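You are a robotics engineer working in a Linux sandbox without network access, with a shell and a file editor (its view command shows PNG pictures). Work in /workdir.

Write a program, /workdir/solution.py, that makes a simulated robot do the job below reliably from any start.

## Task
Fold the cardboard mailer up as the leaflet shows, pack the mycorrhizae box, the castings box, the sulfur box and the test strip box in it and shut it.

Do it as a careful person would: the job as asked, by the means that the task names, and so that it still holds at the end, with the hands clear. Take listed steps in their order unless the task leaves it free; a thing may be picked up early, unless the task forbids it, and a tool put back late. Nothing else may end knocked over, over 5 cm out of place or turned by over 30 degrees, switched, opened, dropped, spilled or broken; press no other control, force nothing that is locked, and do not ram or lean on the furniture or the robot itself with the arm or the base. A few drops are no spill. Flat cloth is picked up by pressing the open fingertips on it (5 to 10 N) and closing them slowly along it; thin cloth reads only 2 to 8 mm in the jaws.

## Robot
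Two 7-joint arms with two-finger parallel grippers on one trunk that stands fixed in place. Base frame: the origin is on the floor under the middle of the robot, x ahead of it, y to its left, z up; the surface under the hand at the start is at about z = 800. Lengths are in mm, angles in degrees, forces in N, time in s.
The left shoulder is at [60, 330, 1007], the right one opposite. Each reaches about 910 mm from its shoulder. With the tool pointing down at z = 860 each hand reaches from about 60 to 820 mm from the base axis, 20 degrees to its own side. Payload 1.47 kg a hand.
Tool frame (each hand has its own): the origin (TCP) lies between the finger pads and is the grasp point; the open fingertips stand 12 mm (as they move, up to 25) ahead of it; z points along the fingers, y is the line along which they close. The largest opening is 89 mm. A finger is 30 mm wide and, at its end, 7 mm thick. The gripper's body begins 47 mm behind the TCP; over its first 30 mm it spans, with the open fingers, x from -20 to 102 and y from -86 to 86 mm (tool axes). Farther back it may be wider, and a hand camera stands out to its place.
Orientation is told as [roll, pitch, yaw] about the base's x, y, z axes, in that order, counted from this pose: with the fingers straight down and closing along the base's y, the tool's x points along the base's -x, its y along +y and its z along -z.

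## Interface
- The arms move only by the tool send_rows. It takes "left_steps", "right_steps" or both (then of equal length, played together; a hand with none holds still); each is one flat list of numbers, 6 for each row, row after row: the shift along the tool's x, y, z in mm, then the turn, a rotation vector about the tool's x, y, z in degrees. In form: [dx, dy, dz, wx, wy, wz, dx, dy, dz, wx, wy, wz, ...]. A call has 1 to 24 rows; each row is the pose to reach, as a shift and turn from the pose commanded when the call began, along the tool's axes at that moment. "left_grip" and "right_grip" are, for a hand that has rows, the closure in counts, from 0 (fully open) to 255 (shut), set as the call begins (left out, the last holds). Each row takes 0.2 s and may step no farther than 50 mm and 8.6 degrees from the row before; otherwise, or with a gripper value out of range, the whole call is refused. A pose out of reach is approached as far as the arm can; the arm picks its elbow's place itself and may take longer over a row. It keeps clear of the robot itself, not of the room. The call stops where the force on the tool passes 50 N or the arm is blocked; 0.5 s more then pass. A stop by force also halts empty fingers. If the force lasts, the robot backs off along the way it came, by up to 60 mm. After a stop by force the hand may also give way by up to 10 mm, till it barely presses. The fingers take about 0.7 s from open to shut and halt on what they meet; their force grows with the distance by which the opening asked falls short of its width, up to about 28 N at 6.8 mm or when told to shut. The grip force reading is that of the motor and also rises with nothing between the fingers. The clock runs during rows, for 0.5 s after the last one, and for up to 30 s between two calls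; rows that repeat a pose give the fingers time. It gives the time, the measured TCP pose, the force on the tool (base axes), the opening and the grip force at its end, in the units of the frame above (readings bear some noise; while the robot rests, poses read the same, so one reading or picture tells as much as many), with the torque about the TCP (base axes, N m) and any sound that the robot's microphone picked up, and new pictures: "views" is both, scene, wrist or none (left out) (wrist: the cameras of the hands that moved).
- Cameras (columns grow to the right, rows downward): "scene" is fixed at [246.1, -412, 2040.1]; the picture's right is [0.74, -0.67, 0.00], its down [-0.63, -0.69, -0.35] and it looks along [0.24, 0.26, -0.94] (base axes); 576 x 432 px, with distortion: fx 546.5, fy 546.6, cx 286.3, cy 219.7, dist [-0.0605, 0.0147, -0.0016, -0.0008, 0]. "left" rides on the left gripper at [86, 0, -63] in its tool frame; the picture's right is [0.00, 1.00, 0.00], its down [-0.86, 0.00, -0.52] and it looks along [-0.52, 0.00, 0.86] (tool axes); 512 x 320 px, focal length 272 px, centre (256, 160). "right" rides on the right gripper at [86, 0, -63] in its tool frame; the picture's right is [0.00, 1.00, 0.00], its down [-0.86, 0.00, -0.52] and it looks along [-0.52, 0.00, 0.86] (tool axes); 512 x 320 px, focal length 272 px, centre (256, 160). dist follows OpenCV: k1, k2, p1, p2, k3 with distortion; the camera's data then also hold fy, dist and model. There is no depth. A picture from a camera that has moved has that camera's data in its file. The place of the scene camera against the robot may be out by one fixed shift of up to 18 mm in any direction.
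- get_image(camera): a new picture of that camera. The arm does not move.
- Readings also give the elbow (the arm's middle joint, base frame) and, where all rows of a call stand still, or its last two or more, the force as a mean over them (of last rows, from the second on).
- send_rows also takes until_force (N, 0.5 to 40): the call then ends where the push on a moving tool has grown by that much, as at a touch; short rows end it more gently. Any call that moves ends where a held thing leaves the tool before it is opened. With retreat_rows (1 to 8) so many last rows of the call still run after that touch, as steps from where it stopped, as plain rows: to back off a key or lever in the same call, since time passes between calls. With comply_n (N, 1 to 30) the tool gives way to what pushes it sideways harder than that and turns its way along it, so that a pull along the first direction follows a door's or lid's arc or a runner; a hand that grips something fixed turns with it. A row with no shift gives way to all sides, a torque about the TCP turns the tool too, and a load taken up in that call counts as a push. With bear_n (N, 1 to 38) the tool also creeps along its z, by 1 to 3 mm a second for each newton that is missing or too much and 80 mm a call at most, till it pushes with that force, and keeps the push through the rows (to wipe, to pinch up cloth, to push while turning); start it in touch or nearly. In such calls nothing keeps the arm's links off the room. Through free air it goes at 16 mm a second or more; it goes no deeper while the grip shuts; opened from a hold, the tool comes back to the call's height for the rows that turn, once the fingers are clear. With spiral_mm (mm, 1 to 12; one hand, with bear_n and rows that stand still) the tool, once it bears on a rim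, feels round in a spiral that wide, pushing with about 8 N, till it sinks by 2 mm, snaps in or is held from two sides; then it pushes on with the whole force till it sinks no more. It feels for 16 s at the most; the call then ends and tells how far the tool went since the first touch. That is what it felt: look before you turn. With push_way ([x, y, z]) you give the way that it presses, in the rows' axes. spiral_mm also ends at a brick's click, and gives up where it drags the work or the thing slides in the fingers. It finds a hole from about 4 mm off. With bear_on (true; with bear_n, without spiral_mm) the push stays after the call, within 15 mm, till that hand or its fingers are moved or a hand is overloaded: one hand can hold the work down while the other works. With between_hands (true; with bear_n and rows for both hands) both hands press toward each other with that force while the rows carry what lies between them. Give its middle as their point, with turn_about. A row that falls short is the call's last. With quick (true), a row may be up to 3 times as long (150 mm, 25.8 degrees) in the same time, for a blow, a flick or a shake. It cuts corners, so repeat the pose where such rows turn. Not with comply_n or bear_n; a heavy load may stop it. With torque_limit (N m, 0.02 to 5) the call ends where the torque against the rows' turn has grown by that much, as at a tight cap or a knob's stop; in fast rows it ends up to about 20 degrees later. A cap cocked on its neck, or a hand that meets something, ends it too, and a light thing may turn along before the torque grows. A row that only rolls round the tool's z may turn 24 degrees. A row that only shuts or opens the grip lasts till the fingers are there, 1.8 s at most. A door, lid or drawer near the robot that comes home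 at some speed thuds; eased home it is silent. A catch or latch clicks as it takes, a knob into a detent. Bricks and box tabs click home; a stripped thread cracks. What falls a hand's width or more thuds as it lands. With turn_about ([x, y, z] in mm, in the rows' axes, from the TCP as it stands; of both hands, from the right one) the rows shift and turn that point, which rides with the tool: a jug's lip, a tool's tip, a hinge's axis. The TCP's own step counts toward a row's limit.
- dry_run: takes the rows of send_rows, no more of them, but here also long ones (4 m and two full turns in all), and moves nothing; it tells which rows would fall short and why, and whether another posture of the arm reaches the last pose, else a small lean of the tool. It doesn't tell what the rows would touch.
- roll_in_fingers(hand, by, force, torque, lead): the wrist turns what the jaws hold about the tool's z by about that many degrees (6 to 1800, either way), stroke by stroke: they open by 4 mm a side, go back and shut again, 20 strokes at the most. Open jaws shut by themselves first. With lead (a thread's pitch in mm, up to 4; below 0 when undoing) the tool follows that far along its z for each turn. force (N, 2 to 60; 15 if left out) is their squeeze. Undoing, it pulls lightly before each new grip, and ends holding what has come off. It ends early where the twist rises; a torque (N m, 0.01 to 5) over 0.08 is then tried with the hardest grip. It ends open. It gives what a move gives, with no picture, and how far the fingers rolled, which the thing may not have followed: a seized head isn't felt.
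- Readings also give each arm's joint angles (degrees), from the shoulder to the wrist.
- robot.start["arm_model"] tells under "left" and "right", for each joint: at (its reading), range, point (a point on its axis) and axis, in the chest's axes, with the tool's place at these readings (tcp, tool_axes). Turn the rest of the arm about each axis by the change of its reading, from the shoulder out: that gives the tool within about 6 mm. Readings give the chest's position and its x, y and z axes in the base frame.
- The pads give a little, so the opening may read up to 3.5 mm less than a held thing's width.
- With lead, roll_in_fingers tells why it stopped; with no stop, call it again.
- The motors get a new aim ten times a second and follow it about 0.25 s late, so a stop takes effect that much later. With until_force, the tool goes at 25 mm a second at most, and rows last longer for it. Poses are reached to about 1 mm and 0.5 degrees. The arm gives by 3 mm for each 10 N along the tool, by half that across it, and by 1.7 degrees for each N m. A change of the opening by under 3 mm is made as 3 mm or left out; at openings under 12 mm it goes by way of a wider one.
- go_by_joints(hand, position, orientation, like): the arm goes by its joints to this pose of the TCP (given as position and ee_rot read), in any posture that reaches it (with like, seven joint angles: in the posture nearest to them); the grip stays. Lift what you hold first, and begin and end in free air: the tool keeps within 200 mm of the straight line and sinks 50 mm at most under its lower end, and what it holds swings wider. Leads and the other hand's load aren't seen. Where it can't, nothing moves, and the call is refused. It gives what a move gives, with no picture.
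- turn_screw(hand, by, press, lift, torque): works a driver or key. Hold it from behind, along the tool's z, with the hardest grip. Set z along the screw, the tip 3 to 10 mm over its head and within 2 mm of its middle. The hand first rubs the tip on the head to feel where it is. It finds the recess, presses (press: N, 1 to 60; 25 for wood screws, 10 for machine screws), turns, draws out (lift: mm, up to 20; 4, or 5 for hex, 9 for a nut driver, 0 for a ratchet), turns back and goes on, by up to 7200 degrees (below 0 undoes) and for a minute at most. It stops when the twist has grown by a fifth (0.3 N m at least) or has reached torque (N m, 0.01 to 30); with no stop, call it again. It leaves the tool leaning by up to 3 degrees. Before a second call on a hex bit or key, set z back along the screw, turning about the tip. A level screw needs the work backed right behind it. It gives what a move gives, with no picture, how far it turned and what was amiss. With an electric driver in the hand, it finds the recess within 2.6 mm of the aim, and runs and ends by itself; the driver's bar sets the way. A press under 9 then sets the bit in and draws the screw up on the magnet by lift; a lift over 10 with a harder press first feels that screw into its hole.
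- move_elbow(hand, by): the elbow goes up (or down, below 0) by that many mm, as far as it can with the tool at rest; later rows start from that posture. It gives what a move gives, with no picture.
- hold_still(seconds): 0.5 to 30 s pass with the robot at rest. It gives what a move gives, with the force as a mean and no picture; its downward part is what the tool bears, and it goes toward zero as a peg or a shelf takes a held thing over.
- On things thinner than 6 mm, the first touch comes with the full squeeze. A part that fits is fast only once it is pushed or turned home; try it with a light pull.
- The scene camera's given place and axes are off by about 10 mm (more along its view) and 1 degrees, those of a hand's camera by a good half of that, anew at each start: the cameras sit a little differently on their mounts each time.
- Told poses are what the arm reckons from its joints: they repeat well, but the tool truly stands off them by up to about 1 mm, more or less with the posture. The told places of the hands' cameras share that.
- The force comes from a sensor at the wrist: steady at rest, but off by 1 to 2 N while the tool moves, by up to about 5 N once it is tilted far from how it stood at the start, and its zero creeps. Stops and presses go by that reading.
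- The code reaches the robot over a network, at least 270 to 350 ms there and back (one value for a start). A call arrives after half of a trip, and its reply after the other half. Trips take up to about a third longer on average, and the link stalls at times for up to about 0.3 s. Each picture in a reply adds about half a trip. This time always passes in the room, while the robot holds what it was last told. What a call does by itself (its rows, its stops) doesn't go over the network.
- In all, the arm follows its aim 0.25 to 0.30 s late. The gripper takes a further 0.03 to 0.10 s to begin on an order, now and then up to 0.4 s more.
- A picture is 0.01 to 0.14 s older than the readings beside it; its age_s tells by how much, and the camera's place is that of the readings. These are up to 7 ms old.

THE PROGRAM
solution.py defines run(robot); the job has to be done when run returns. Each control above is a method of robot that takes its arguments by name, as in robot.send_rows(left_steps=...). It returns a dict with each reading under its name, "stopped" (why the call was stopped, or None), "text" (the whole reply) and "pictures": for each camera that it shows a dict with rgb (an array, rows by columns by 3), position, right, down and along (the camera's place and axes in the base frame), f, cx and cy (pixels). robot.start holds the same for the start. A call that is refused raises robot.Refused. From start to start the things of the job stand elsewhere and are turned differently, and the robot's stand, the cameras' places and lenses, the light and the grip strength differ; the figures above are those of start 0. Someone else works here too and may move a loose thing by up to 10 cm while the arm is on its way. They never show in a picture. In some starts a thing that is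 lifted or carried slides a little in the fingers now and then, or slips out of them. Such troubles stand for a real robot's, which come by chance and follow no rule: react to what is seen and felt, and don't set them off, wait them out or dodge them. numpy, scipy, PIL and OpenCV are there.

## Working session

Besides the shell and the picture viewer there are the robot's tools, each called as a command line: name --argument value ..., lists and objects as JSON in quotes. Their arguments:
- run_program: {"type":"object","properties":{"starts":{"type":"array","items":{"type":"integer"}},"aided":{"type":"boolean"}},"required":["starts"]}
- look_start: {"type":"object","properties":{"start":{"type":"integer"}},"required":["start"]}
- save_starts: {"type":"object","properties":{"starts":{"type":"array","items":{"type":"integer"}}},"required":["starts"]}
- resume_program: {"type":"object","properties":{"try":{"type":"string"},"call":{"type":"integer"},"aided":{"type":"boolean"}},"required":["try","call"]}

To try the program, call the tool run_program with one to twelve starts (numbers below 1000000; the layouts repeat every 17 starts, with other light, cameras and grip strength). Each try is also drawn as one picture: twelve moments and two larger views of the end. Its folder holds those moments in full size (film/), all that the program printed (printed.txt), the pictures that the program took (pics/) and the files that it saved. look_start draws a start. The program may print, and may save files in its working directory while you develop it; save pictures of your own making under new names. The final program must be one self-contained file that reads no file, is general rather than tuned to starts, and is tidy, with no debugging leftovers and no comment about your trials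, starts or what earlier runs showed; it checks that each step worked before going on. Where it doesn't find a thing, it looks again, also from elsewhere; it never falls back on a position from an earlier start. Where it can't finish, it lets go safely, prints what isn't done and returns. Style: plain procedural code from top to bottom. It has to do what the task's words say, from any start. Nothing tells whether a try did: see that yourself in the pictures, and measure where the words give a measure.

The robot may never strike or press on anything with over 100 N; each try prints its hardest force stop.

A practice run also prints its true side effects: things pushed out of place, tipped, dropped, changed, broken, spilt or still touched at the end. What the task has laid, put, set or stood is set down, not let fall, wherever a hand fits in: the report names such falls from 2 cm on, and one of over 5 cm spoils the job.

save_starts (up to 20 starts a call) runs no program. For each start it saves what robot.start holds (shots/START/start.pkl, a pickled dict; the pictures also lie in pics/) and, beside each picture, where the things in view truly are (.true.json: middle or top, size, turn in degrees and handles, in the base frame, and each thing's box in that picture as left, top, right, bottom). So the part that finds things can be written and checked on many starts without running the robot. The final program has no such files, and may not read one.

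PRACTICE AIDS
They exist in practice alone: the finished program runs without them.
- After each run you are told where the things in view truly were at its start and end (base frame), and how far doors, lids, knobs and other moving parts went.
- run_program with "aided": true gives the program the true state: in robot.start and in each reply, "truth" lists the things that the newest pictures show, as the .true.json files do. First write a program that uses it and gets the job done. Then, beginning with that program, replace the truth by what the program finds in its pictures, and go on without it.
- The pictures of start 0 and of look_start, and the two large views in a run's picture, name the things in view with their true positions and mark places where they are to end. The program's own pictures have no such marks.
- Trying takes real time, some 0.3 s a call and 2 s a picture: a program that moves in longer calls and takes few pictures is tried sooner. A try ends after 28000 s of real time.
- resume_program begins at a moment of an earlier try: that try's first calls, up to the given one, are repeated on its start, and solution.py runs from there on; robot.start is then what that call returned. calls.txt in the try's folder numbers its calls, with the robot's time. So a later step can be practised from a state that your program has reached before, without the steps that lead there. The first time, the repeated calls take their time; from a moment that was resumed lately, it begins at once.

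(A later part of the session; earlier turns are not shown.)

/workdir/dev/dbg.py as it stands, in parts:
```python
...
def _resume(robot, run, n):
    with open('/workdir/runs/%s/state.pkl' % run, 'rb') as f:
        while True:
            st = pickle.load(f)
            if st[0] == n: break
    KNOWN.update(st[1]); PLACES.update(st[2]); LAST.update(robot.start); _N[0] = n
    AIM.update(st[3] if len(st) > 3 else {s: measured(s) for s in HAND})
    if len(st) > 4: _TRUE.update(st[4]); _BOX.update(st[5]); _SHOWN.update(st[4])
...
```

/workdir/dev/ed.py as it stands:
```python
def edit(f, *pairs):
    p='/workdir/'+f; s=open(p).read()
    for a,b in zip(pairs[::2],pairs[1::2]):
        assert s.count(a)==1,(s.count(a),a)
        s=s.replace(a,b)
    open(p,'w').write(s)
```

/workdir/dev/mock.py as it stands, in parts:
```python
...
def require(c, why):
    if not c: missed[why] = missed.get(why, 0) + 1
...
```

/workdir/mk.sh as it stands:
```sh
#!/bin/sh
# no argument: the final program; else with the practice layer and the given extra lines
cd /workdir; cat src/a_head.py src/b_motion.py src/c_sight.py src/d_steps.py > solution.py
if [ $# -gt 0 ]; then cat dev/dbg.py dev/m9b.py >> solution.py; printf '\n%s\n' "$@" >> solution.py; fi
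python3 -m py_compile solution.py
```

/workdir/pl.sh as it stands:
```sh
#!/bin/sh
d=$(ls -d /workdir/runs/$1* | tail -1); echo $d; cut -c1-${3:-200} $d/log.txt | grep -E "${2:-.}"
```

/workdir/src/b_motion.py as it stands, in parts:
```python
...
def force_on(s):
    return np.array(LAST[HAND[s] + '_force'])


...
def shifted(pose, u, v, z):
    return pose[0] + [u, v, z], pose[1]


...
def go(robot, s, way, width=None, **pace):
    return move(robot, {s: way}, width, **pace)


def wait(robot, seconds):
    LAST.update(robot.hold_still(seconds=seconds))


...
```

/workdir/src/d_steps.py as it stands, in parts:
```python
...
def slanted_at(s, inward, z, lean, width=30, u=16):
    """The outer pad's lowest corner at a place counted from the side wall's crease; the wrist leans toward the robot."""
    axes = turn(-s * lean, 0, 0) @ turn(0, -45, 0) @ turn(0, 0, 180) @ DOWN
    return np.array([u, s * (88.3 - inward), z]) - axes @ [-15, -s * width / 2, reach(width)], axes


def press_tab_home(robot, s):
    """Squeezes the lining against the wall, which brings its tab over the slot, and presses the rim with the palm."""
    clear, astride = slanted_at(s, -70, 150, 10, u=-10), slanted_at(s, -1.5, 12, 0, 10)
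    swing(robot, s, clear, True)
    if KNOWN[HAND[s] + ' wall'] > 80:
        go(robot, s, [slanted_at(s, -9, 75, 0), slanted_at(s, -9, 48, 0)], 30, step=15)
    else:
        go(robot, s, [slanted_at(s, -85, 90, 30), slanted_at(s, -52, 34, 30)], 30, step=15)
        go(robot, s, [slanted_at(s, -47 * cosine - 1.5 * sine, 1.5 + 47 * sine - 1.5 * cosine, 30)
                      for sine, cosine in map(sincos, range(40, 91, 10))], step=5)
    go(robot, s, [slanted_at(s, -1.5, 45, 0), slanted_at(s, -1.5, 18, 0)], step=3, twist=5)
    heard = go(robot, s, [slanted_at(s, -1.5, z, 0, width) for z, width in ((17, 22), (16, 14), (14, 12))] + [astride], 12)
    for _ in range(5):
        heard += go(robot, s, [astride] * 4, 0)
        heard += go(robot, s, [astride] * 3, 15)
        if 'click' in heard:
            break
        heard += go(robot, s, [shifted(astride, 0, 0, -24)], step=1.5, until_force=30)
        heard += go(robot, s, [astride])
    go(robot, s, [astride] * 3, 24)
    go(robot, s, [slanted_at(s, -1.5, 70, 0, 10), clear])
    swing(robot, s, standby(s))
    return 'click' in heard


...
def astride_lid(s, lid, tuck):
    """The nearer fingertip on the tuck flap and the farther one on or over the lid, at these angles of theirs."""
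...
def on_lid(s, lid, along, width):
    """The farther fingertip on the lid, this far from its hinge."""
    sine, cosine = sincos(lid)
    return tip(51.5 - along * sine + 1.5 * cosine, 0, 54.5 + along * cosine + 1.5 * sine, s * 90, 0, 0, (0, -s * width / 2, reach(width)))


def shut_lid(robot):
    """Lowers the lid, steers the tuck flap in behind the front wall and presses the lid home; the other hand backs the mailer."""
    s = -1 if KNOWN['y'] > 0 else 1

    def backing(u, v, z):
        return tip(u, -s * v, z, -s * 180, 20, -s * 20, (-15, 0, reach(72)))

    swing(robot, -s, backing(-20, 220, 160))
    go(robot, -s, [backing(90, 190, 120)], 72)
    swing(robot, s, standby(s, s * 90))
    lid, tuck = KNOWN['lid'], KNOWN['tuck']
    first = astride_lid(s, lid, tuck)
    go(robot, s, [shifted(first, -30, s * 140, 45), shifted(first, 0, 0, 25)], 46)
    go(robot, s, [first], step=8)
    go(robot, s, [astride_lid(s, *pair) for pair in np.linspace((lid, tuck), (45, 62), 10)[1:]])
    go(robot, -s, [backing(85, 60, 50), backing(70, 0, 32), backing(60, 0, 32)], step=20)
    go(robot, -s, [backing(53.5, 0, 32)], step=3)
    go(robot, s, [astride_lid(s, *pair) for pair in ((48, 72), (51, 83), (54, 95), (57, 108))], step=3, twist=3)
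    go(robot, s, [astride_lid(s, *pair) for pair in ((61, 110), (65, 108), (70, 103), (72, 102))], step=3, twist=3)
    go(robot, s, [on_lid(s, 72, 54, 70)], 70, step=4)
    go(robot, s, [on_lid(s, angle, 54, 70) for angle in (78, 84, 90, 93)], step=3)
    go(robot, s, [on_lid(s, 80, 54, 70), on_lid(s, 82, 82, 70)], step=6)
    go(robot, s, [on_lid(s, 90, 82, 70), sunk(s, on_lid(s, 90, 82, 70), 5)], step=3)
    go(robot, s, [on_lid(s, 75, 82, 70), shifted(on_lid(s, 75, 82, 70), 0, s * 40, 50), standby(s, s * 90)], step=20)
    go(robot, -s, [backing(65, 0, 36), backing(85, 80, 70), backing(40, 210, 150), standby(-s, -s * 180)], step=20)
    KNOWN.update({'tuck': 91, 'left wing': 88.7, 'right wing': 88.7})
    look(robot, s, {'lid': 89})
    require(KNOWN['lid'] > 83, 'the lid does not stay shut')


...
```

```bash
cd /workdir; for d in runs/074_*; do echo "## $d"; grep -E '^!!|^END|REFUSED|Traceback|out of reach|its limit' $d/log.txt | cut -c1-260; done
```

```text
## runs/074_start0
132 raise_side:735 R(-26,-156,29) w3 F=82 lfe=78 rrim=8 rlin=44 NOTE stopped in row 3 (left hand): the force on the tool passed its limit at 50 N (the readings are from after the stop); the commanded pose is now the measured one
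136 raise_side:737 R(-22,-136,61) w28 F=82 lfe=74 rw=32 rlin=40 NOTE stopped in row 1 (left hand): the force on the tool passed its limit at 50 N (the readings are from after the stop); the commanded pose is now the measured one
!! The mailer is folded, packed and shut.
END F=89 B=91 LID=92 TUCK=88 lfe=89 rfe=89 lbe=90 rbe=89 lwg=89 rwg=89 lw=90 rw=90 lrim=80 rrim=93 llin=99 rlin=86 {'myco': '(27,35,13,0.0)', 'cast': '(-17,35,13,0.0)', 'sulf': '(28,-32,13,0.0)', 'test': '(-17,-33,13,0.0)'}
## runs/074_start11
!! The mailer is folded, packed and shut.
END F=89 B=91 LID=91 TUCK=88 lfe=89 rfe=89 lbe=89 rbe=89 lwg=89 rwg=89 lw=90 rw=90 lrim=91 rrim=94 llin=88 rlin=86 {'myco': '(28,33,13,0.0)', 'cast': '(-16,33,13,0.0)', 'sulf': '(29,-32,13,0.0)', 'test': '(-17,-34,13,0.0)'}
## runs/074_start16
!! Could not pack the castings box: it has slipped out of the jaws
!! Could not shut the lid: the lid does not stay shut
!! The mailer is folded, packed and shut.
END F=89 B=91 LID=92 TUCK=88 lfe=89 rfe=89 lbe=89 rbe=89 lwg=89 rwg=89 lw=90 rw=90 lrim=94 rrim=93 llin=86 rlin=86 {'myco': '(27,31,13,0.0)', 'cast': '(-20,32,13,0.0)', 'sulf': '(26,-36,13,0.0)', 'test': '(-21,-36,13,0.0)'}
## runs/074_start7
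!! Could not pack the mycorrhizae box: it has been moved
!! The mailer is folded, packed and shut.
END F=89 B=91 LID=92 TUCK=88 lfe=89 rfe=89 lbe=89 rbe=89 lwg=89 rwg=89 lw=90 rw=90 lrim=92 rrim=94 llin=87 rlin=86 {'myco': '(26,34,13,0.0)', 'cast': '(-16,34,13,0.0)', 'sulf': '(27,-32,13,0.0)', 'test': '(-17,-33,13,0.0)'}
## runs/074_start8
REFUSED swing:247 go_by_joints it found no way there; nothing moved
15 swing:252 R(58,-176,183) w89 NOTE right hand out of reach, approached as far as the arm can: row 10 (row 10: the arm is stretched; short by 12.0 mm and 4.0 degrees)
133 raise_side:735 R(-26,-159,25) F(-1.0,0.6,1.1) w3 F=83 lfe=76 rw=3 rrim=8 rlin=48 @[512, 9, 4, 0] NOTE stopped in row 5 (left hand): the force on the tool passed its limit at 50 N (the readings are from after the stop); the commanded pose is now the measure
!! The mailer is folded, packed and shut.
END F=89 B=91 LID=91 TUCK=88 lfe=89 rfe=89 lbe=89 rbe=89 lwg=89 rwg=89 lw=90 rw=90 lrim=93 rrim=93 llin=87 rlin=86 {'myco': '(29,33,13,0.0)', 'cast': '(-16,32,13,0.0)', 'sulf': '(26,-36,13,0.0)', 'test': '(-16,-34,13,0.0)'}
## runs/074_start9
!! Could not pack the castings box: it has slipped out of the jaws
!! The mailer is folded, packed and shut.
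END F=89 B=91 LID=91 TUCK=88 lfe=89 rfe=89 lbe=89 rbe=89 lwg=89 rwg=89 lw=90 rw=90 lrim=94 rrim=93 llin=86 rlin=86 {'myco': '(27,31,13,0.0)', 'cast': '(-16,32,13,0.0)', 'sulf': '(28,-35,13,0.0)', 'test': '(-17,-35,13,0.0)'}
```

```bash
cd /workdir; awk '/== lock the left wall/{p=1} /== pack the myco/{p=0} p' runs/074_start0/log.txt | cut -c1-250; echo; awk '/== shut the lid/{p=1} p' runs/074_start16/log.txt | cut -c1-220
```

```text
== lock the left wall t=529
211 clamp_wall:779 R(-11,-85,62) F(-1.1,-0.6,0.3) w28
212 clamp_wall:780 R(-5.1,-85,24) F(-0.8,-0.5,0.5) w28
213 clamp_wall:781 R(-4.7,-85,25) F(-1.2,-0.7,0.3) w10
214 bear_down:264 R(-4.9,-85,24) F(-2.6,-3.8,23) w10
215 roll_lining:794 L(-11,94,60) w0 [r (-2.5,-3.9,23)] lfe=89 lw=87
216 roll_lining:795 L(-10,81,54) F(-3.2,-0.7,14) w0 [r (-1.5,-3.4,21)] lbe=89 lw=84 lrim=85 rrim=94 llin=35
217 roll_lining:796 [l (-3.0,-0.9,14)] [r (-0.6,-3.2,21)] llin=33
218 roll_lining:797 L(-10,128,110) w0 [r (-0.7,-2.7,19)] lrim=49 llin=30 @[483, -9, -6, 0]
219 roll_lining:798 L(-50,210,169) w0 [r (-0.3,-1.9,18)]
220 swing:247 L(0.5,145,164) F(-1.0,-0.6,0.2) w0 J[71, -32, -48, 150, -86, 25, 91] [r (0.3,-1.8,16)]
221 press_tab_home:815 L(27,133,50) F(0.6,0.5,2.5) w30 [r (0.8,-1.2,15)] lbe=86 lw=49 lrim=74 llin=36
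222 press_tab_home:816 L(26,82,65) F(-0.8,0.5,0.7) w30 [r (1.9,-1.3,13)] lbe=89 lw=88 lrim=51 llin=31
223 press_tab_home:818 L(26,74,29) F(-0.4,-0.6,1.2) w30 [r (2.0,-0.8,12)] lw=89 lrim=98 llin=51
224 press_tab_home:819 L(27,81,29) F(-3.5,-2.3,12) w17 [r (2.9,-0.3,10)] lrim=79 llin=89
225 press_tab_home:821 L(27,84,27) F(-4.3,2.4,11) w10 [r (2.8,-0.1,10)] lrim=80 llin=100 NOTE heard: click
226 press_tab_home:822 L(27,84,27) F(-1.1,-0.6,0.4) w15 [r (1.8,-0.6,10)] llin=99 @[481, -10, -5, 0]
227 press_tab_home:827 L(26,86,19) F(-1.3,-0.7,0.5) w23 [r (1.9,-1.0,9.5)]
228 press_tab_home:828 L(1.4,145,163) F(-0.7,-0.6,0.5) w23 [r (1.8,-1.2,9.3)]
229 swing:247 L(-49,210,169) w23 J[83, -24, -57, 124, -22, 71, -149] [r (0,-1.2,10)]
230 ease_off:772 R(-6.5,-86,17) w10
231 ease_off:773 R(-6.4,-86,17) w23 rrim=93
232 let_go:788 R(-50,-210,169) w23
233 swing:247 L(-49,210,169) w23 J[83, -24, -57, 124, -22, 71, -149]
234 look:512 L(-51,165,183) w88
235 look:513
   SEEN True 0.99 err (0.6,-1.1,-0.6) lw=90/90 lrim=91/80 llin=88/99
236 look:514 L(-49,211,184) w88

== shut the lid t=930
396 swing:247 L(-7.9,216,149) w24 J[-68, 28, 72, 102, -6, 86, 9]
397 shut_lid:1012 L(103,190,116) w72
398 swing:247 R(-50,-209,183) w88 J[121, -23, -82, 113, -24, 72, -45]
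399 shut_lid:1016 R(58,-0.8,206) w45
400 shut_lid:1017 R(56,1.1,182) w45
401 shut_lid:1018 R(-25,0.5,115) F(-0.4,1.1,2.9) w46 B=92 LID=41 TUCK=65 lwg=87 rwg=87
402 shut_lid:1019 L(76,-0.3,25) F(-0.5,0.7,-0.8) w72
403 shut_lid:1020 L(68,-2.1,27) F(1.8,0.1,-1.3) w72
404 shut_lid:1021 R(-19,0.3,82) F(-3.4,0.4,3.2) w46 LID=55 TUCK=109
405 shut_lid:1022 R(-27,0,66) F(-2.7,-0.3,3.6) w46 LID=69 TUCK=104 lwg=88 rwg=88
406 shut_lid:1023 R(-28,-0.8,86) F(-2.6,-5.1,18) w76 LID=49 TUCK=75 @[513, 102, 3, 0]
407 shut_lid:1024 R(-26,-0.8,75) F(6.0,-1.4,18) w90 LID=55 TUCK=76
408 shut_lid:1025 R(-55,-0.5,82) F(3.5,-2.4,17) w79 TUCK=63 @[495, 102, 2, 0]
409 shut_lid:1026 R(-62,0.1,67) F(-3.7,-2.3,15) w88 B=90 LID=79 TUCK=27 @[495, 102, 2, 4]
410 shut_lid:1027 R(-62,-26,106) w69 LID=52 TUCK=46 @[503, 97, 2, 0] NOTE stopped in row 5 (right hand): the held thing left the tool; the commanded pose is now the measured one
411 shut_lid:1027 R(-51,-210,176) w69 LID=42 lwg=86 rwg=86
412 shut_lid:1028 L(-50,210,176) w72
413 swing:247 R(-50,-209,176) w69 J[122, -25, -82, 112, -26, 73, -134]
414 look:512 R(-51,-165,183) w89
415 look:513
   SEEN True 0.91 err (0.2,1.9,0.2) LID=40/42 TUCK=91/46
416 look:514 R(-49,-210,182) w89
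!! Could not shut the lid: the lid does not stay shut
417 ease_off:772 L(-38,214,178) w72
418 ease_off:773 L(-39,214,181) w86
419 withdraw:1044 L(-79,260,183) w86
420 swing:247 L(-50,209,182) w86 J[-113, 31, 127, 128, -25, 73, -152]
421 ease_off:772 R(-49,-210,182) w89
422 ease_off:773 R(-49,-210,182) w89
423 withdraw:1044 R(-80,-260,184) w89
424 swing:247 R(-50,-210,183) w89 J[116, -24, -77, 115, -25, 72, -134]
425 swing:247 L(-50,210,182) w86 J[-113, 31, 127, 128, -26, 73, -152]
426 look:512 L(-51,164,183) F(-0.9,0.4,-0.4) w88
427 look:513
   SEEN True 1.00 err (-0.2,-0.3,0.5) LID=41/42 TUCK=46/46
428 look:514 L(-50,211,184) w88
429 swing:247 L(-3.7,221,161) w88 J[-73, 27, 76, 105, -4, 85, 9]
430 shut_lid:1012 L(104,190,115) w72
431 swing:247 R(-50,-209,183) w89 J[114, -22, -77, 115, -23, 72, -46]
432 shut_lid:1016 R(-20,-0.2,155) w46
433 shut_lid:1017 R(-22,0.1,129) w46
434 shut_lid:1018 R(-25,-0.4,114) w46 LID=44 TUCK=61
435 shut_lid:1019 L(75,-1.3,26) w72
436 shut_lid:1020 L(69,-1.3,28) w72
437 shut_lid:1021 R(-19,0.2,83) F(-3.5,-0.8,1.6) w46 LID=57 TUCK=104 lwg=88 rwg=88
438 shut_lid:1022 R(-26,0.2,66) F(-2.7,-0.7,1.5) w46 LID=71 TUCK=102
439 shut_lid:1023 R(-34,0,72) F(-0.5,0.3,1.3) w69 @[502, 97, 4, 0]
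440 shut_lid:1024 R(-37,-0.5,54) F(-0.2,0.1,3.3) w70 LID=91 TUCK=89
441 shut_lid:1025 R(-65,0.2,65) w69
442 shut_lid:1026 R(-67,-1.2,52) F(-0.6,0.5,2.9) w70
443 shut_lid:1027 R(-51,-209,176) w69
444 shut_lid:1028 L(-51,210,176) w72
445 swing:247 R(-50,-210,175) w69 J[115, -24, -77, 115, -24, 72, -135]
446 look:512 R(-50,-165,183) w88
447 look:513
   SEEN True 0.99 err (0.4,2.1,-0.6) LID=89/92
448 look:514 R(-50,-210,183) w88
!! The mailer is folded, packed and shut.
END F=89 B=91 LID=92 TUCK=88 lfe=89 rfe=89 lbe=89 rbe=89 lwg=89 rwg=89 lw=90 rw=90 lrim=94 rrim=93 llin=86 rlin=86 {'myco': '(27,31,13,0.0)', 'cast': '(-20,32,13,0.0)', 'sulf': '(26,-36,13,0.0)', 'test': '(-21,-36,13,0.0
```

```bash
cd /workdir && for r in 7 8 9 11 16; do echo "### $r"; grep -E "press_tab_home|roll_lining:79[56]" runs/074_start$r/log.txt | grep -E "lin=|rim=|click" | cut -c1-170; done
```

```text
### 7
157 roll_lining:795 [l (1.2,-1.6,11)] R(-9.4,-80,55) F(-5.6,0.2,17) w0 rrim=90
158 roll_lining:796 [l (1.2,-1.7,11)] [r (-5.2,0.9,16)] rrim=92
162 press_tab_home:815 [l (0,-1.0,11)] R(27,-133,51) F(0.6,-0.7,2.3) w30 rbe=83 rw=47 rrim=75 rlin=33
163 press_tab_home:816 [l (0.4,-0.9,11)] R(26,-82,64) w30 rbe=89 rw=87 rrim=55 rlin=30
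164 press_tab_home:818 [l (0.6,-1.2,11)] R(26,-75,29) F(-0.6,1.2,1.1) w30 rfe=89 rw=89 rrim=98 rlin=53
165 press_tab_home:819 [l (1.2,-1.5,10)] R(27,-80,29) F(-3.2,4.3,14) w18 rrim=81 rlin=86
166 press_tab_home:821 [l (1.2,-1.4,10)] R(27,-80,29) F(-3.5,2.9,14) w15 rw=90 rrim=73 rlin=98
167 press_tab_home:822 [l (0.3,-1.0,10)] R(27,-83,29) w16 rrim=78 rlin=101
168 press_tab_home:825 R(27,-85,16) F(-1.8,-0.8,4.8) w16 rrim=94 rlin=85 NOTE heard: click stopped in row 15 (right hand): the force on the tool changed by as much as was
170 press_tab_home:821 R(26,-86,23) F(-0.4,3.0,0.0) w10 rlin=87 @[511, -63, 5, 1]
171 press_tab_home:822 R(27,-84,23) w16 rrim=92 @[512, -60, 5, 0]
210 roll_lining:795 L(-9.2,81,55) F(-2.3,0.1,15) w0 [r (0,-0.2,16)] lw=84 lrim=84 llin=36
211 roll_lining:796 [l (-1.3,1.2,14)] [r (1.7,0.2,15)] lw=81 lrim=83 llin=32
215 press_tab_home:815 L(27,133,51) F(0.6,0.7,4.2) w30 [r (1.2,0.5,14)] lbe=85 lw=49 lrim=73 llin=38
216 press_tab_home:816 L(27,83,65) F(-0.4,-0.2,1.5) w30 [r (2.5,-0.5,13)] lbe=89 lw=87 lrim=51 llin=33
217 press_tab_home:818 L(26,75,29) F(-0.2,-0.9,2.5) w30 [r (3.0,-0.4,13)] lw=89 lrim=95 llin=55
218 press_tab_home:819 L(27,80,28) F(1.0,-4.3,10) w19 [r (2.5,-0.6,13)] lrim=83 llin=84
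219 press_tab_home:821 L(27,81,28) F(-0.1,-2.6,11) w16 [r (2.4,-0.5,14)] lrim=75 llin=95
220 press_tab_home:822 L(27,83,28) F(0.3,-1.1,1.3) w16 [r (3.2,-0.4,11)] lrim=76 llin=103
221 press_tab_home:825 L(27,83,17) F(0.7,0,4.8) w16 lw=90 lrim=94 llin=85 NOTE heard: click stopped in row 15 (left hand): the force on the tool changed by as much as was
223 press_tab_home:821 L(27,84,23) F(-0.2,-3.3,1.4) w10 llin=87
224 press_tab_home:822 L(27,85,22) F(0.5,-1.1,1.5) w16 [r (-1.7,-0.1,4.1)] lrim=92
### 8
161 roll_lining:795 [l (2.9,-0.5,15)] R(-10,-81,55) F(-3.8,-1.3,16) w0 rrim=90
166 press_tab_home:815 [l (1.6,-0.8,14)] R(27,-133,52) F(1.0,-1.5,2.2) w30 rbe=85 rw=49 rrim=71 rlin=32
167 press_tab_home:816 [l (1.6,-0.6,13)] R(26,-81,64) F(-0.6,-1.4,0.4) w30 rbe=89 rw=87 rrim=54 rlin=30
168 press_tab_home:818 [l (1.4,-0.7,13)] R(27,-75,29) F(-0.5,0.3,1.4) w30 rw=89 rrim=98 rlin=54
169 press_tab_home:819 [l (2.3,-1.0,12)] R(27,-79,29) F(-2.6,2.0,13) w16 rrim=78 rlin=92
170 press_tab_home:821 [l (1.9,-1.0,12)] R(27,-83,29) F(-2.8,0.2,12) w10 rfe=90 rrim=74 rlin=107
171 press_tab_home:822 [l (1.7,-0.9,13)] R(26,-83,29) w16 rrim=77 rlin=102
172 press_tab_home:825 R(26,-84,16) F(-1.8,-1.5,4.3) w16 rw=90 rrim=94 rlin=85 NOTE heard: click stopped in row 15 (right hand): the force on the tool changed by as much 
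174 press_tab_home:821 R(27,-84,23) F(-1.2,2.1,-0.4) w10 rlin=87
175 press_tab_home:822 R(27,-85,23) F(-0.8,1.2,-1.2) w16 rrim=92
214 roll_lining:795 L(-10,80,55) F(-3.5,-1.0,16) w0 [r (0.7,-0.2,17)] lbe=89 lrim=90
215 roll_lining:796 [l (-3.1,-0.7,16)] [r (1.3,-0.4,18)] lw=84 llin=25
219 press_tab_home:815 L(27,133,52) F(-0.8,1.0,2.6) w30 [r (0.4,-0.9,18)] lbe=85 lw=48 lrim=73 llin=34
220 press_tab_home:816 L(26,82,64) w30 [r (1.1,-0.3,17)] lbe=89 lw=88 lrim=54 llin=30
221 press_tab_home:818 L(26,75,29) F(0.4,-1.0,2.1) w30 [r (1.5,0.2,17)] lrim=98 llin=53
222 press_tab_home:819 L(27,80,29) F(-2.7,-2.7,14) w16 [r (1.9,0.1,16)] lw=89 lrim=77 llin=93
223 press_tab_home:821 L(27,83,29) F(-3.5,0.4,14) w10 [r (1.3,-0.5,17)] lrim=73 llin=108
224 press_tab_home:822 L(27,83,28) w16 [r (1.6,-0.1,16)] lrim=76 llin=102
225 press_tab_home:825 L(27,84,16) F(-1.2,0.6,4.2) w16 lrim=93 llin=86 @[511, 10, 6, 0] NOTE heard: click stopped in row 14 (left hand): the force on the tool changed by 
227 press_tab_home:821 L(27,84,23) F(-1.0,-2.5,0.4) w10 llin=88 @[511, 12, 6, 1]
228 press_tab_home:822 L(27,86,23) F(0.1,-1.2,0.8) w16 lrim=92
### 9
159 roll_lining:795 [l (2.5,-1.6,16)] R(-9.3,-80,54) F(-2.8,0,14) w0 rrim=92
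164 press_tab_home:815 [l (1.4,-1.1,14)] R(27,-133,51) F(0,-1.5,2.3) w30 rfe=86 rbe=84 rw=50 rrim=73 rlin=29
165 press_tab_home:816 [l (1.6,-1.0,14)] R(26,-82,64) F(0.6,-1.3,0.1) w30 rfe=89 rbe=89 rw=86 rrim=58 rlin=26 @[513, 32, 4, 0]
166 press_tab_home:818 [l (1.4,-1.1,14)] R(26,-74,29) F(0.3,0.8,1.6) w30 rw=89 rrim=98 rlin=53
167 press_tab_home:819 [l (2.3,-1.6,13)] R(27,-80,28) F(-1.7,3.4,12) w16 rrim=77 rlin=93
168 press_tab_home:821 [l (2.2,-1.6,13)] R(27,-83,28) F(-2.8,-0.8,12) w10 rw=90 rrim=73 rlin=108
169 press_tab_home:822 [l (1.9,-1.2,14)] R(27,-83,27) w16 rrim=77 rlin=102
170 press_tab_home:825 R(27,-84,16) F(-0.2,-0.9,3.8) w16 rrim=94 rlin=85 NOTE heard: click stopped in row 16 (right hand): the force on the tool changed by as much as was
172 press_tab_home:821 [l (0.5,-3.7,2.3)] R(27,-85,23) F(-0.4,3.6,-0.3) w10 rlin=87 @[514, 30, 4, 1]
173 press_tab_home:822 R(27,-85,24) F(-0.4,1.7,-0.6) w16 rrim=92 @[514, 32, 4, 0]
213 roll_lining:795 L(-9.2,80,54) F(-3.8,0.4,15) w0 [r (1.0,-2.5,19)] lw=82 lrim=83 rrim=95 llin=34 rlin=86
218 press_tab_home:815 L(27,133,52) F(0.8,1.2,2.2) w30 [r (0.1,-2.6,18)] lbe=85 lw=48 lrim=71 llin=36
219 press_tab_home:816 L(26,82,64) F(0.2,1.1,0.1) w30 [r (1.3,-1.7,17)] lbe=89 lw=87 lrim=52 llin=32
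220 press_tab_home:818 L(26,74,29) F(1.0,-0.4,0.7) w30 [r (0.8,-2.1,17)] lw=89 lrim=98 llin=52
221 press_tab_home:819 L(27,80,29) F(-2.3,-2.7,12) w17 [r (2.2,-0.9,16)] lrim=77 llin=92
222 press_tab_home:821 L(27,83,28) F(-3.7,1.3,13) w10 [r (2.5,-0.5,16)] lw=90 lrim=74 llin=106
223 press_tab_home:822 L(27,83,28) w16 [r (1.7,-1.2,16)] lrim=76 llin=103
224 press_tab_home:825 L(28,84,16) F(0.9,0.9,3.7) w16 lrim=93 llin=86 NOTE heard: click stopped in row 15 (left hand): the force on the tool changed by as much as was ask
226 press_tab_home:821 L(27,84,24) F(-0.8,-2.4,-0.6) w10 llin=88
227 press_tab_home:822 L(27,86,22) w16 lrim=92
### 11
157 roll_lining:795 [l (1.4,-1.6,12)] R(-10,-81,55) F(-5.1,-0.9,16) w0 rw=85 rrim=89
158 roll_lining:796 [l (1.4,-1.5,12)] [r (-4.9,-0.6,16)] rlin=24
162 press_tab_home:815 [l (0.4,-0.8,11)] R(27,-132,52) F(-0.2,-1.4,2.2) w30 rfe=87 rbe=84 rw=50 rrim=70 rlin=29
163 press_tab_home:816 [l (0.7,-0.9,11)] R(27,-82,64) F(0.4,-1.0,0.1) w30 rfe=89 rbe=89 rw=86 rrim=57 rlin=28
164 press_tab_home:818 [l (0.4,-1.0,11)] R(26,-75,29) F(0,0.9,1.1) w30 rw=89 rrim=98 rlin=54
165 press_tab_home:819 [l (1.1,-1.2,10)] R(26,-80,29) F(-5.0,3.4,13) w15 rrim=75 rlin=96
166 press_tab_home:821 [l (0.9,-1.2,10)] R(26,-82,28) F(-4.9,1.0,12) w9 rw=90 rrim=71 rlin=109
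167 press_tab_home:822 [l (0.3,-1.0,11)] R(26,-82,28) w15 rrim=76 rlin=103
168 press_tab_home:825 R(26,-85,16) F(-1.5,-0.1,4.0) w16 rrim=94 rlin=85 NOTE heard: click stopped in row 14 (right hand): the force on the tool changed by as much as was
170 press_tab_home:821 [l (0.5,-3.6,2.9)] R(27,-84,23) F(-1.2,3.2,-0.3) w10 lfe=88 lbe=89 rlin=87
171 press_tab_home:822 R(27,-85,23) F(-0.7,1.8,-0.9) w16 rrim=92
211 roll_lining:795 L(-9.0,80,54) F(-5.1,4.3,31) w0 [r (-0.9,-0.8,18)] lbe=89 lw=84 lrim=84 llin=35
212 roll_lining:796 [l (-1.4,-0.4,11)] [r (2.6,0.6,10)] lfe=88 lbe=88 lw=72 lrim=74 llin=41
216 press_tab_home:815 L(27,133,51) F(0,-0.3,3.5) w30 [r (1.5,0.2,10)] lbe=85 lw=48 lrim=72 llin=38 @[508, -71, 5, 0]
217 press_tab_home:816 L(26,82,64) F(-0.5,-0.9,0.7) w30 [r (1.7,-0.3,8.7)] lbe=89 lw=86 lrim=52 llin=35
218 press_tab_home:818 L(26,74,28) F(-1.3,-2.0,2.2) w30 [r (2.8,0.1,8.0)] lfe=89 lw=89 lrim=96 llin=54
219 press_tab_home:819 L(27,81,29) F(-1.5,-5.6,11) w14 [r (2.1,0.3,8.8)] lrim=74 llin=98
220 press_tab_home:821 L(27,83,28) F(-1.4,-2.6,12) w9 [r (2.2,0.2,10)] lw=90 lrim=70 llin=110
221 press_tab_home:822 L(28,83,28) F(-0.6,-1.8,1.4) w15 [r (1.9,-0.1,7.3)] lrim=74 llin=105
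222 press_tab_home:825 L(27,84,16) F(0.3,-0.7,5.2) w15 lrim=94 llin=85 @[507, -73, 5, 0] NOTE heard: click stopped in row 16 (left hand): the force on the tool changed by
223 press_tab_home:826 L(26,86,21) F(-0.3,-3.1,0.7) w16 llin=87 @[507, -71, 5, 1]
225 press_tab_home:822 L(26,86,23) F(-0.2,-2.6,0.9) w16 lrim=92
### 16
160 roll_lining:795 [l (2.3,-0.4,16)] R(-9.4,-80,54) F(-2.8,-1.1,13) w0 rw=85 rrim=88 rlin=33
165 press_tab_home:815 [l (1.6,-0.7,14)] R(27,-133,51) F(-0.3,-2.0,2.7) w30 rfe=87 rbe=85 rw=48 rrim=72 rlin=36
166 press_tab_home:816 [l (1.7,-0.3,14)] R(26,-82,65) F(-0.8,-1.6,0.8) w30 rfe=89 rbe=89 rw=87 rrim=52 rlin=31
167 press_tab_home:818 [l (1.7,-0.5,14)] R(27,-74,29) F(-0.6,0.4,1.6) w30 rw=89 rrim=98 rlin=52
168 press_tab_home:819 [l (2.2,-0.4,13)] R(27,-81,29) F(-0.3,2.7,9.5) w16 rrim=78 rlin=92
169 press_tab_home:821 [l (2.3,-0.5,13)] R(27,-84,29) F(-2.7,-2.6,11) w10 rrim=71 rlin=109
170 press_tab_home:822 [l (1.9,-0.5,13)] R(27,-84,29) w16 rrim=76 rlin=103
171 press_tab_home:825 R(27,-84,16) F(0,-1.4,3.5) w16 rrim=94 rlin=85 NOTE heard: click stopped in row 17 (right hand): the force on the tool changed by as much as was as
173 press_tab_home:821 R(27,-84,22) F(-1.8,0.9,-0.1) w10 rlin=87
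174 press_tab_home:822 R(26,-85,23) w16 rrim=92
213 roll_lining:795 L(-9.0,80,54) F(-3.4,-0.1,16) w0 [r (2.5,-0.8,20)] lbe=89 lw=84 lrim=86 llin=32
214 roll_lining:796 [l (-4.9,0.6,18)] [r (2.5,-0.5,19)] llin=29
218 press_tab_home:815 L(27,133,52) F(1.3,1.9,2.0) w30 [r (1.6,-1.0,19)] lbe=86 lw=49 lrim=69 llin=33
219 press_tab_home:816 L(26,82,64) F(1.0,1.7,-0.1) w30 [r (1.4,-1.1,19)] lbe=89 lw=87 lrim=53 llin=31
220 press_tab_home:818 L(26,74,29) F(-0.2,0.2,1.7) w30 [r (2.0,-0.5,18)] lw=89 lrim=98 llin=51
221 press_tab_home:819 L(28,80,29) F(-2.3,-3.6,15) w18 [r (3.3,1.2,16)] lrim=80 llin=87
222 press_tab_home:821 L(28,84,28) F(-3.1,1.6,15) w10 [r (3.4,0.2,18)] lrim=73 llin=107
223 press_tab_home:822 L(28,83,28) w15 [r (2.3,-0.3,17)] lrim=76 llin=103
224 press_tab_home:825 L(26,84,16) F(-1.6,1.3,5.2) w15 [r (-1.5,-2.2,3.4)] lrim=94 llin=85 NOTE heard: click stopped in row 14 (left hand): the force on the tool changed 
226 press_tab_home:821 L(27,84,24) F(-1.2,-0.7,-0.2) w10 rrim=95 llin=87
227 press_tab_home:822 L(28,86,23) w15 lrim=92
```

```bash
cd /workdir && python3 - <<'E'
import sys; sys.path.insert(0,'dev')
from ed import edit
edit('src/d_steps.py', """        if 'click' in heard:
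            break
        heard += go(robot, s, [shifted(astride, 0, 0, -24)], step=1.5, until_force=30)
        heard += go(robot, s, [astride])
""", """        heard += go(robot, s, [shifted(astride, 0, 0, -24)], step=1.5, until_force=30)
        heard += go(robot, s, [astride])
        if 'click' in heard:
            break
""",
"""    go(robot, s, [astride_lid(s, *pair) for pair in ((48, 72), (51, 83), (54, 95), (57, 108))], step=3, twist=3)
    go(robot, s, [astride_lid(s, *pair) for pair in ((61, 110), (65, 108), (70, 103), (72, 102))], step=3, twist=3)
    go(robot, s, [on_lid(s, 72, 54, 70)], 70, step=4)
    go(robot, s, [on_lid(s, angle, 54, 70) for angle in (78, 84, 90, 93)], step=3)
""", """    for way, width in (([astride_lid(s, *pair) for pair in ((48, 72), (51, 83), (54, 95), (57, 108))], None),
                       ([astride_lid(s, *pair) for pair in ((61, 110), (65, 108), (70, 103), (72, 102))], None),
                       ([on_lid(s, 72, 54, 70)], 70)):
        go(robot, s, way, width, step=3, twist=3)
        require(np.linalg.norm(force_on(s)) < 10, 'the lid catches on something')
    go(robot, s, [on_lid(s, angle, 54, 70) for angle in (78, 84, 90, 93)], step=3)
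""")
E
cat > /tmp/x1.py <<'E'
def _exp(robot):
    _resume(robot, '074_start0', 226); s = 1
    astride = slanted_at(s, -1.5, 12, 0, 10)
    for k in range(2):
        go(robot, s, [shifted(astride, 0, 0, -24)], step=1.5, until_force=30)
        go(robot, s, [astride])
    go(robot, s, [astride] * 3, 24)
    go(robot, s, [slanted_at(s, -1.5, 70, 0, 10), slanted_at(s, -70, 150, 10, u=-10)])
    wait(robot, 3)
_main = _exp
E
./mk.sh '_HELP = False' && python3 dev/mock.py && ./mk.sh "$(cat /tmp/x1.py)"; for r in 16 9; do awk '/== pack the castings/{p=1} /== pack the sulfur/{p=0} p' runs/074_start$r/log.txt | cut -c1-200; done
```

```text
!! The mailer is folded, packed and shut.
The mailer is folded, packed and shut.
calls 364 t 952 {'the hand finds nothing to press on': 10}
== pack the castings box t=624
257 seek_box:867 L(-110,230,183) w88
258 seek_box:868
   BOX cast 0.95 at (104,267) err (0.5,-0.4,1.8) z 810.0 tilt 0
259 seek_box:869 L(-51,211,183) w88
260 pick_box:896 L(105,267,120) w88
261 pick_box:899
   BOX cast 0.99 at (104,267) err (0.4,-0.5,0.1) z 810.0 tilt 0
262 pick_box:901 L(102,265,70) w88
263 pick_box:899
   BOX cast 0.99 at (104,267) err (0.5,-0.6,0.4) z 810.0 tilt 0
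264 pick_box:901 L(104,265,40) w76
265 pick_box:902 L(103,267,13) w76
266 pick_box:904 L(105,267,11) F(0.4,1.4,2.8) w61
267 pick_box:906 L(-58,260,41) w61
268 pack_box:922 L(-41,123,81) w56 NOTE stopped in row 7 (left hand): the held thing left the tool; the commanded pose is now the measured one
269 pack_box:922 L(-17,25,80) w56
!! Could not pack the castings box: it has slipped out of the jaws
270 ease_off:772 R(-51,-212,169) w24
271 ease_off:773 R(-51,-212,170) w36
272 withdraw:1044 R(-80,-261,169) w36
273 swing:247 R(-50,-210,170) w36 J[121, -25, -82, 112, -26, 73, -136]
274 ease_off:772 L(-17,24,80) w56
275 ease_off:773 L(-17,24,84) w69
276 lift:258 L(-29,25,193) w69
277 withdraw:1044 L(-79,260,176) w69
278 swing:247 L(-50,210,176) w69 J[62, -26, -50, 128, -21, 71, -155]
279 seek_box:867 L(-110,229,183) w89
280 seek_box:868
   BOX cast 0.98 at (-50,171) err (0.3,-0.2,0.0) z 810.0 tilt 0
281 seek_box:869 L(-50,211,184) w89
282 pick_box:896 L(-57,259,140) w89
283 pick_box:896 L(-49,171,121) F(-0.9,0.4,0.4) w89
284 pick_box:899
   BOX cast 0.67 at (-51,171) err (-0.5,0,-0.1) z 810.0 tilt 0
285 pick_box:901 L(-50,171,71) w89
286 pick_box:899
   BOX cast 0.87 at (-50,171) err (0,0.1,0.3) z 810.0 tilt 0
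287 pick_box:901 L(-50,172,39) w75
288 pick_box:902 L(-50,170,13) w75
289 pick_box:904 L(-50,170,10) F(0,0.9,1.6) w61
290 pick_box:906 L(-58,261,41) w61
291 pick_box:906 L(-58,260,41) w61
292 pack_box:922 L(-17,24,81) w61
293 pack_box:924 L(-18,33,26) w61
294 ease_off:772 L(-18,33,26) w61
295 ease_off:773 L(-18,33,27) w66
296 pack_box:926 L(-33,24,117) w66
297 lies_inside:855 L(-15,20,163) w88
298 lies_inside:856
299 lies_inside:857 L(-50,211,182) w88
   SEEN True 0.98 err (-0.3,-0.3,-0.1) 
   BOX cast 0.66 at (-14,33) err (3.8,0,4.7) z 813.0 tilt 0
== pack the castings box t=640
257 seek_box:867 L(-110,231,183) w88
258 seek_box:868
   BOX cast 1.00 at (123,269) err (2.5,-0.3,1.7) z 810.0 tilt 0
259 seek_box:869 L(-50,211,183) w88
260 pick_box:896 L(122,267,120) w88
261 pick_box:899
   BOX cast 0.95 at (121,269) err (0.3,-0.6,0.5) z 810.0 tilt 0
262 pick_box:901 L(121,268,71) w88
263 pick_box:899
   BOX cast 0.97 at (121,268) err (0.4,-0.9,0.8) z 810.0 tilt 0
264 pick_box:901 L(122,268,39) w75
265 pick_box:902 L(121,269,13) w75
266 pick_box:904 L(122,268,11) F(0,0.5,2.1) w61
267 pick_box:906 L(-59,260,39) w57 NOTE stopped in row 13 (left hand): the held thing left the tool; the commanded pose is now the measured one
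268 pick_box:906 L(-58,260,41) w57
!! Could not pack the castings box: it has slipped out of the jaws
269 ease_off:772 R(-52,-210,169) w24
270 ease_off:773 R(-52,-210,170) w37
271 withdraw:1044 R(-80,-261,170) w37
272 swing:247 R(-49,-208,170) w37 J[101, -23, -72, 118, -23, 72, -146]
273 ease_off:772 L(-58,260,40) w57
274 ease_off:773 L(-58,260,43) w70
275 lift:258 L(-71,259,153) w70
276 withdraw:1044 L(-78,260,176) w70
277 swing:247 L(-50,208,176) w70 J[74, -25, -52, 126, -21, 71, -145]
278 seek_box:867 L(-110,230,183) w89
279 seek_box:868
   BOX cast 1.00 at (-42,261) err (0.5,-0.5,0.5) z 810.0 tilt 0
280 seek_box:869 L(-50,210,183) w89
281 pick_box:896 L(-42,261,121) w89
282 pick_box:899
   BOX cast 0.94 at (-43,262) err (0.3,0,0.7) z 810.0 tilt 0
283 pick_box:901 L(-43,260,70) w89
284 pick_box:899
   BOX cast 0.98 at (-43,262) err (0.2,-0.3,0.5) z 810.0 tilt 0
285 pick_box:901 L(-43,262,40) w76
286 pick_box:902 L(-43,261,13) w76
287 pick_box:904 L(-43,262,10) w61
288 pick_box:906 L(-59,260,42) w61
289 pack_box:922 L(-16,25,80) w61
290 pack_box:924 L(-17,33,26) w61
291 ease_off:772 L(-17,33,26) w61
292 ease_off:773 L(-17,33,27) w66 @[513, 34, 3, 0]
293 pack_box:926 L(-32,25,117) w66
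294 lies_inside:855 L(-14,21,163) w89
295 lies_inside:856
296 lies_inside:857 L(-50,209,184) w89
   SEEN True 0.97 err (0.4,-0.7,0.5) 
   BOX cast 0.63 at (-14,33) err (3.6,-0.6,4.6) z 813.0 tilt 0
```

resume_program --try "074_start0" --call 226 --aided true

```text
start 0: the program ran to its end; ended at 595 s after 7 calls; force stops 2, the hardest at 50 N; side effects: kit box right side is still touched; kit box right inner is still touched; picture: runs/075_start0/film.png
truly, at the start (base frame, mm): cardboard mailer middle [520.0, 11.0, 801.0], turned -109.0 degrees; mycorrhizae box middle [391.0, 261.0, 810.0], turned 11.0 degrees; cardboard mailer inside top [524.0, 9.0, 803.0], turned -109.0 degrees; castings box middle [515.0, 240.0, 810.0], turned 17.0 degrees; sulfur box middle [397.0, -297.0, 810.0], turned -13.0 degrees; test strip box middle [527.0, -312.0, 810.0], turned -25.0 degrees; cardboard mailer right inner wall middle [462.0, -153.0, 801.0], turned to -0.0 degrees (shut 90.0, open 0.0); cardboard mailer right wall top middle [472.0, -126.0, 801.0], turned to -0.0 degrees (shut 90.0, open 0.0); cardboard mailer right outer wall middle [482.0, -98.0, 801.0], turned to -0.0 degrees (shut 90.0, open 0.0); cardboard mailer right front ear middle [412.0, -65.0, 801.0], turned to -0.0 degrees (shut 90.0, open 0.0); cardboard mailer right back ear middle [557.0, -116.0, 801.0], turned to 0.0 degrees (shut 90.0, open 0.0); cardboard mailer left front ear middle [483.0, 137.0, 801.0], turned to -0.0 degrees (shut 90.0, open 0.0); cardboard mailer front wall middle [446.0, 36.0, 801.0], turned to 0.0 degrees (shut 90.0, open 0.0); cardboard mailer right lid wing middle [634.0, -132.0, 801.0], turned to 0.0 degrees (shut 90.0, open 0.0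); small spray bottle middle [620.0, -485.0, 912.0], turned 110.0 degrees; cardboard mailer left outer wall middle [558.0, 119.0, 801.0], turned to -0.0 degrees (shut 90.0, open 0.0)
truly, at the end (base frame, mm): cardboard mailer middle [481.0, -10.0, 802.0], turned -95.0 degrees; mycorrhizae box middle [391.0, 261.0, 810.0], turned 11.0 degrees; cardboard mailer inside top [485.0, -10.0, 803.0], turned -95.0 degrees; castings box middle [515.0, 240.0, 810.0], turned 17.0 degrees; sulfur box middle [397.0, -297.0, 810.0], turned -13.0 degrees; test strip box middle [527.0, -312.0, 810.0], turned -25.0 degrees; cardboard mailer right wall top middle [473.0, -95.0, 854.0], turned to 94.6 degrees (shut 90.0, open 0.0); cardboard mailer right inner wall middle [473.0, -91.0, 828.0], turned to 86.0 degrees (shut 90.0, open 0.0); cardboard mailer right outer wall middle [473.0, -98.0, 828.0], turned to 89.6 degrees (shut 90.0, open 0.0); cardboard mailer right front ear middle [444.0, -92.0, 826.0], turned to 89.4 degrees (shut 90.0, open 0.0); cardboard mailer right back ear middle [502.0, -97.0, 826.0], turned to 89.4 degrees (shut 90.0, open 0.0); cardboard mailer right lid wing middle [522.0, -110.0, 905.0], turned to -1.0 degrees (shut 90.0, open 0.0); cardboard mailer front wall middle [430.0, -5.0, 828.0], turned to 90.4 degrees (shut 90.0, open 0.0); cardboard mailer back wall middle [532.0, -15.0, 828.0], turned to 90.3 degrees (shut 90.0, open 0.0); cardboard mailer left lid wing middle [540.0, 81.0, 905.0], turned to 0.1 degrees (shut 90.0, open 0.0); cardboard mailer lid middle [531.0, -15.0, 904.0], turned to 0.6 degrees (shut 90.0, open 0.0)
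truly, parts that move: cardboard mailer right inner wall turns from 90 (shut) to 0 (open) degrees: -0 at the start, -0 to 109.2 on the way, 86 at the end; cardboard mailer right wall top turns from 90 (shut) to 0 (open) degrees: -0 at the start, -0 to 94.9 on the way, 94.6 at the end; cardboard mailer right outer wall turns from 90 (shut) to 0 (open) degrees: -0 at the start, -0.1 to 92 on the way, 89.6 at the end; cardboard mailer right front ear turns from 90 (shut) to 0 (open) degrees: -0 at the start, -5.5 to 151 on the way, 89.4 at the end; cardboard mailer right back ear turns from 90 (shut) to 0 (open) degrees: 0 at the start, -9.6 to 144.9 on the way, 89.4 at the end; cardboard mailer left front ear turns from 90 (shut) to 0 (open) degrees: -0 at the start, -5.5 to 147.1 on the way, 89.4 at the end; cardboard mailer front wall turns from 90 (shut) to 0 (open) degrees: 0 at the start, 0 to 137.3 on the way, 90.4 at the end; cardboard mailer right lid wing turns from 90 (shut) to 0 (open) degrees: 0 at the start, -1 to 1.5 on the way, -1 at the end
```

```bash
cd /workdir && ./pl.sh 075 . 220
```

```text
/workdir/runs/075_start0
227 run:1184 L(27,84,15) F(-1.7,0.3,4.9) w15 lrim=94 llin=85 @[481, -10, -5, 0] NOTE stopped in row 15 (left hand): the force on the tool changed by as much as was asked; the commanded pose now lies on the row's line, as
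228 run:1184 L(26,86,21) F(-0.9,-1.5,0.0) w16
229 run:1184 L(26,85,16) F(-2.3,0.3,4.9) w15 NOTE stopped in row 13 (left hand): the force on the tool changed by as much as was asked; the commanded pose now lies on the row's line, as far along as the tool got
230 run:1184 L(27,86,21) F(-0.8,-0.9,0.2) w15
231 run:1184 L(26,85,23) F(-0.8,-0.7,0.2) w23
232 run:1184 L(2.0,145,163) w23
233 run:1184
END F=90 B=90 LID=1 TUCK=0 lfe=89 rfe=89 lbe=89 rbe=89 lwg=0 rwg=-1 lw=90 rw=90 lrim=94 rrim=95 llin=85 rlin=86 {'myco': '(-115,261,10,0.0)', 'cast': '(11,251,10,0.0)', 'sulf': '(-59,-295,10,0.0)', 'test': '(72,-298,10,0
```

```bash
cd /workdir && ./mk.sh && python3 dev/mock.py && wc -l solution.py && cp solution.py dev/final_v1.py
```

```text
The mailer is folded, packed and shut.
calls 364 t 952 {'the hand finds nothing to press on': 10}
1084 solution.py
```

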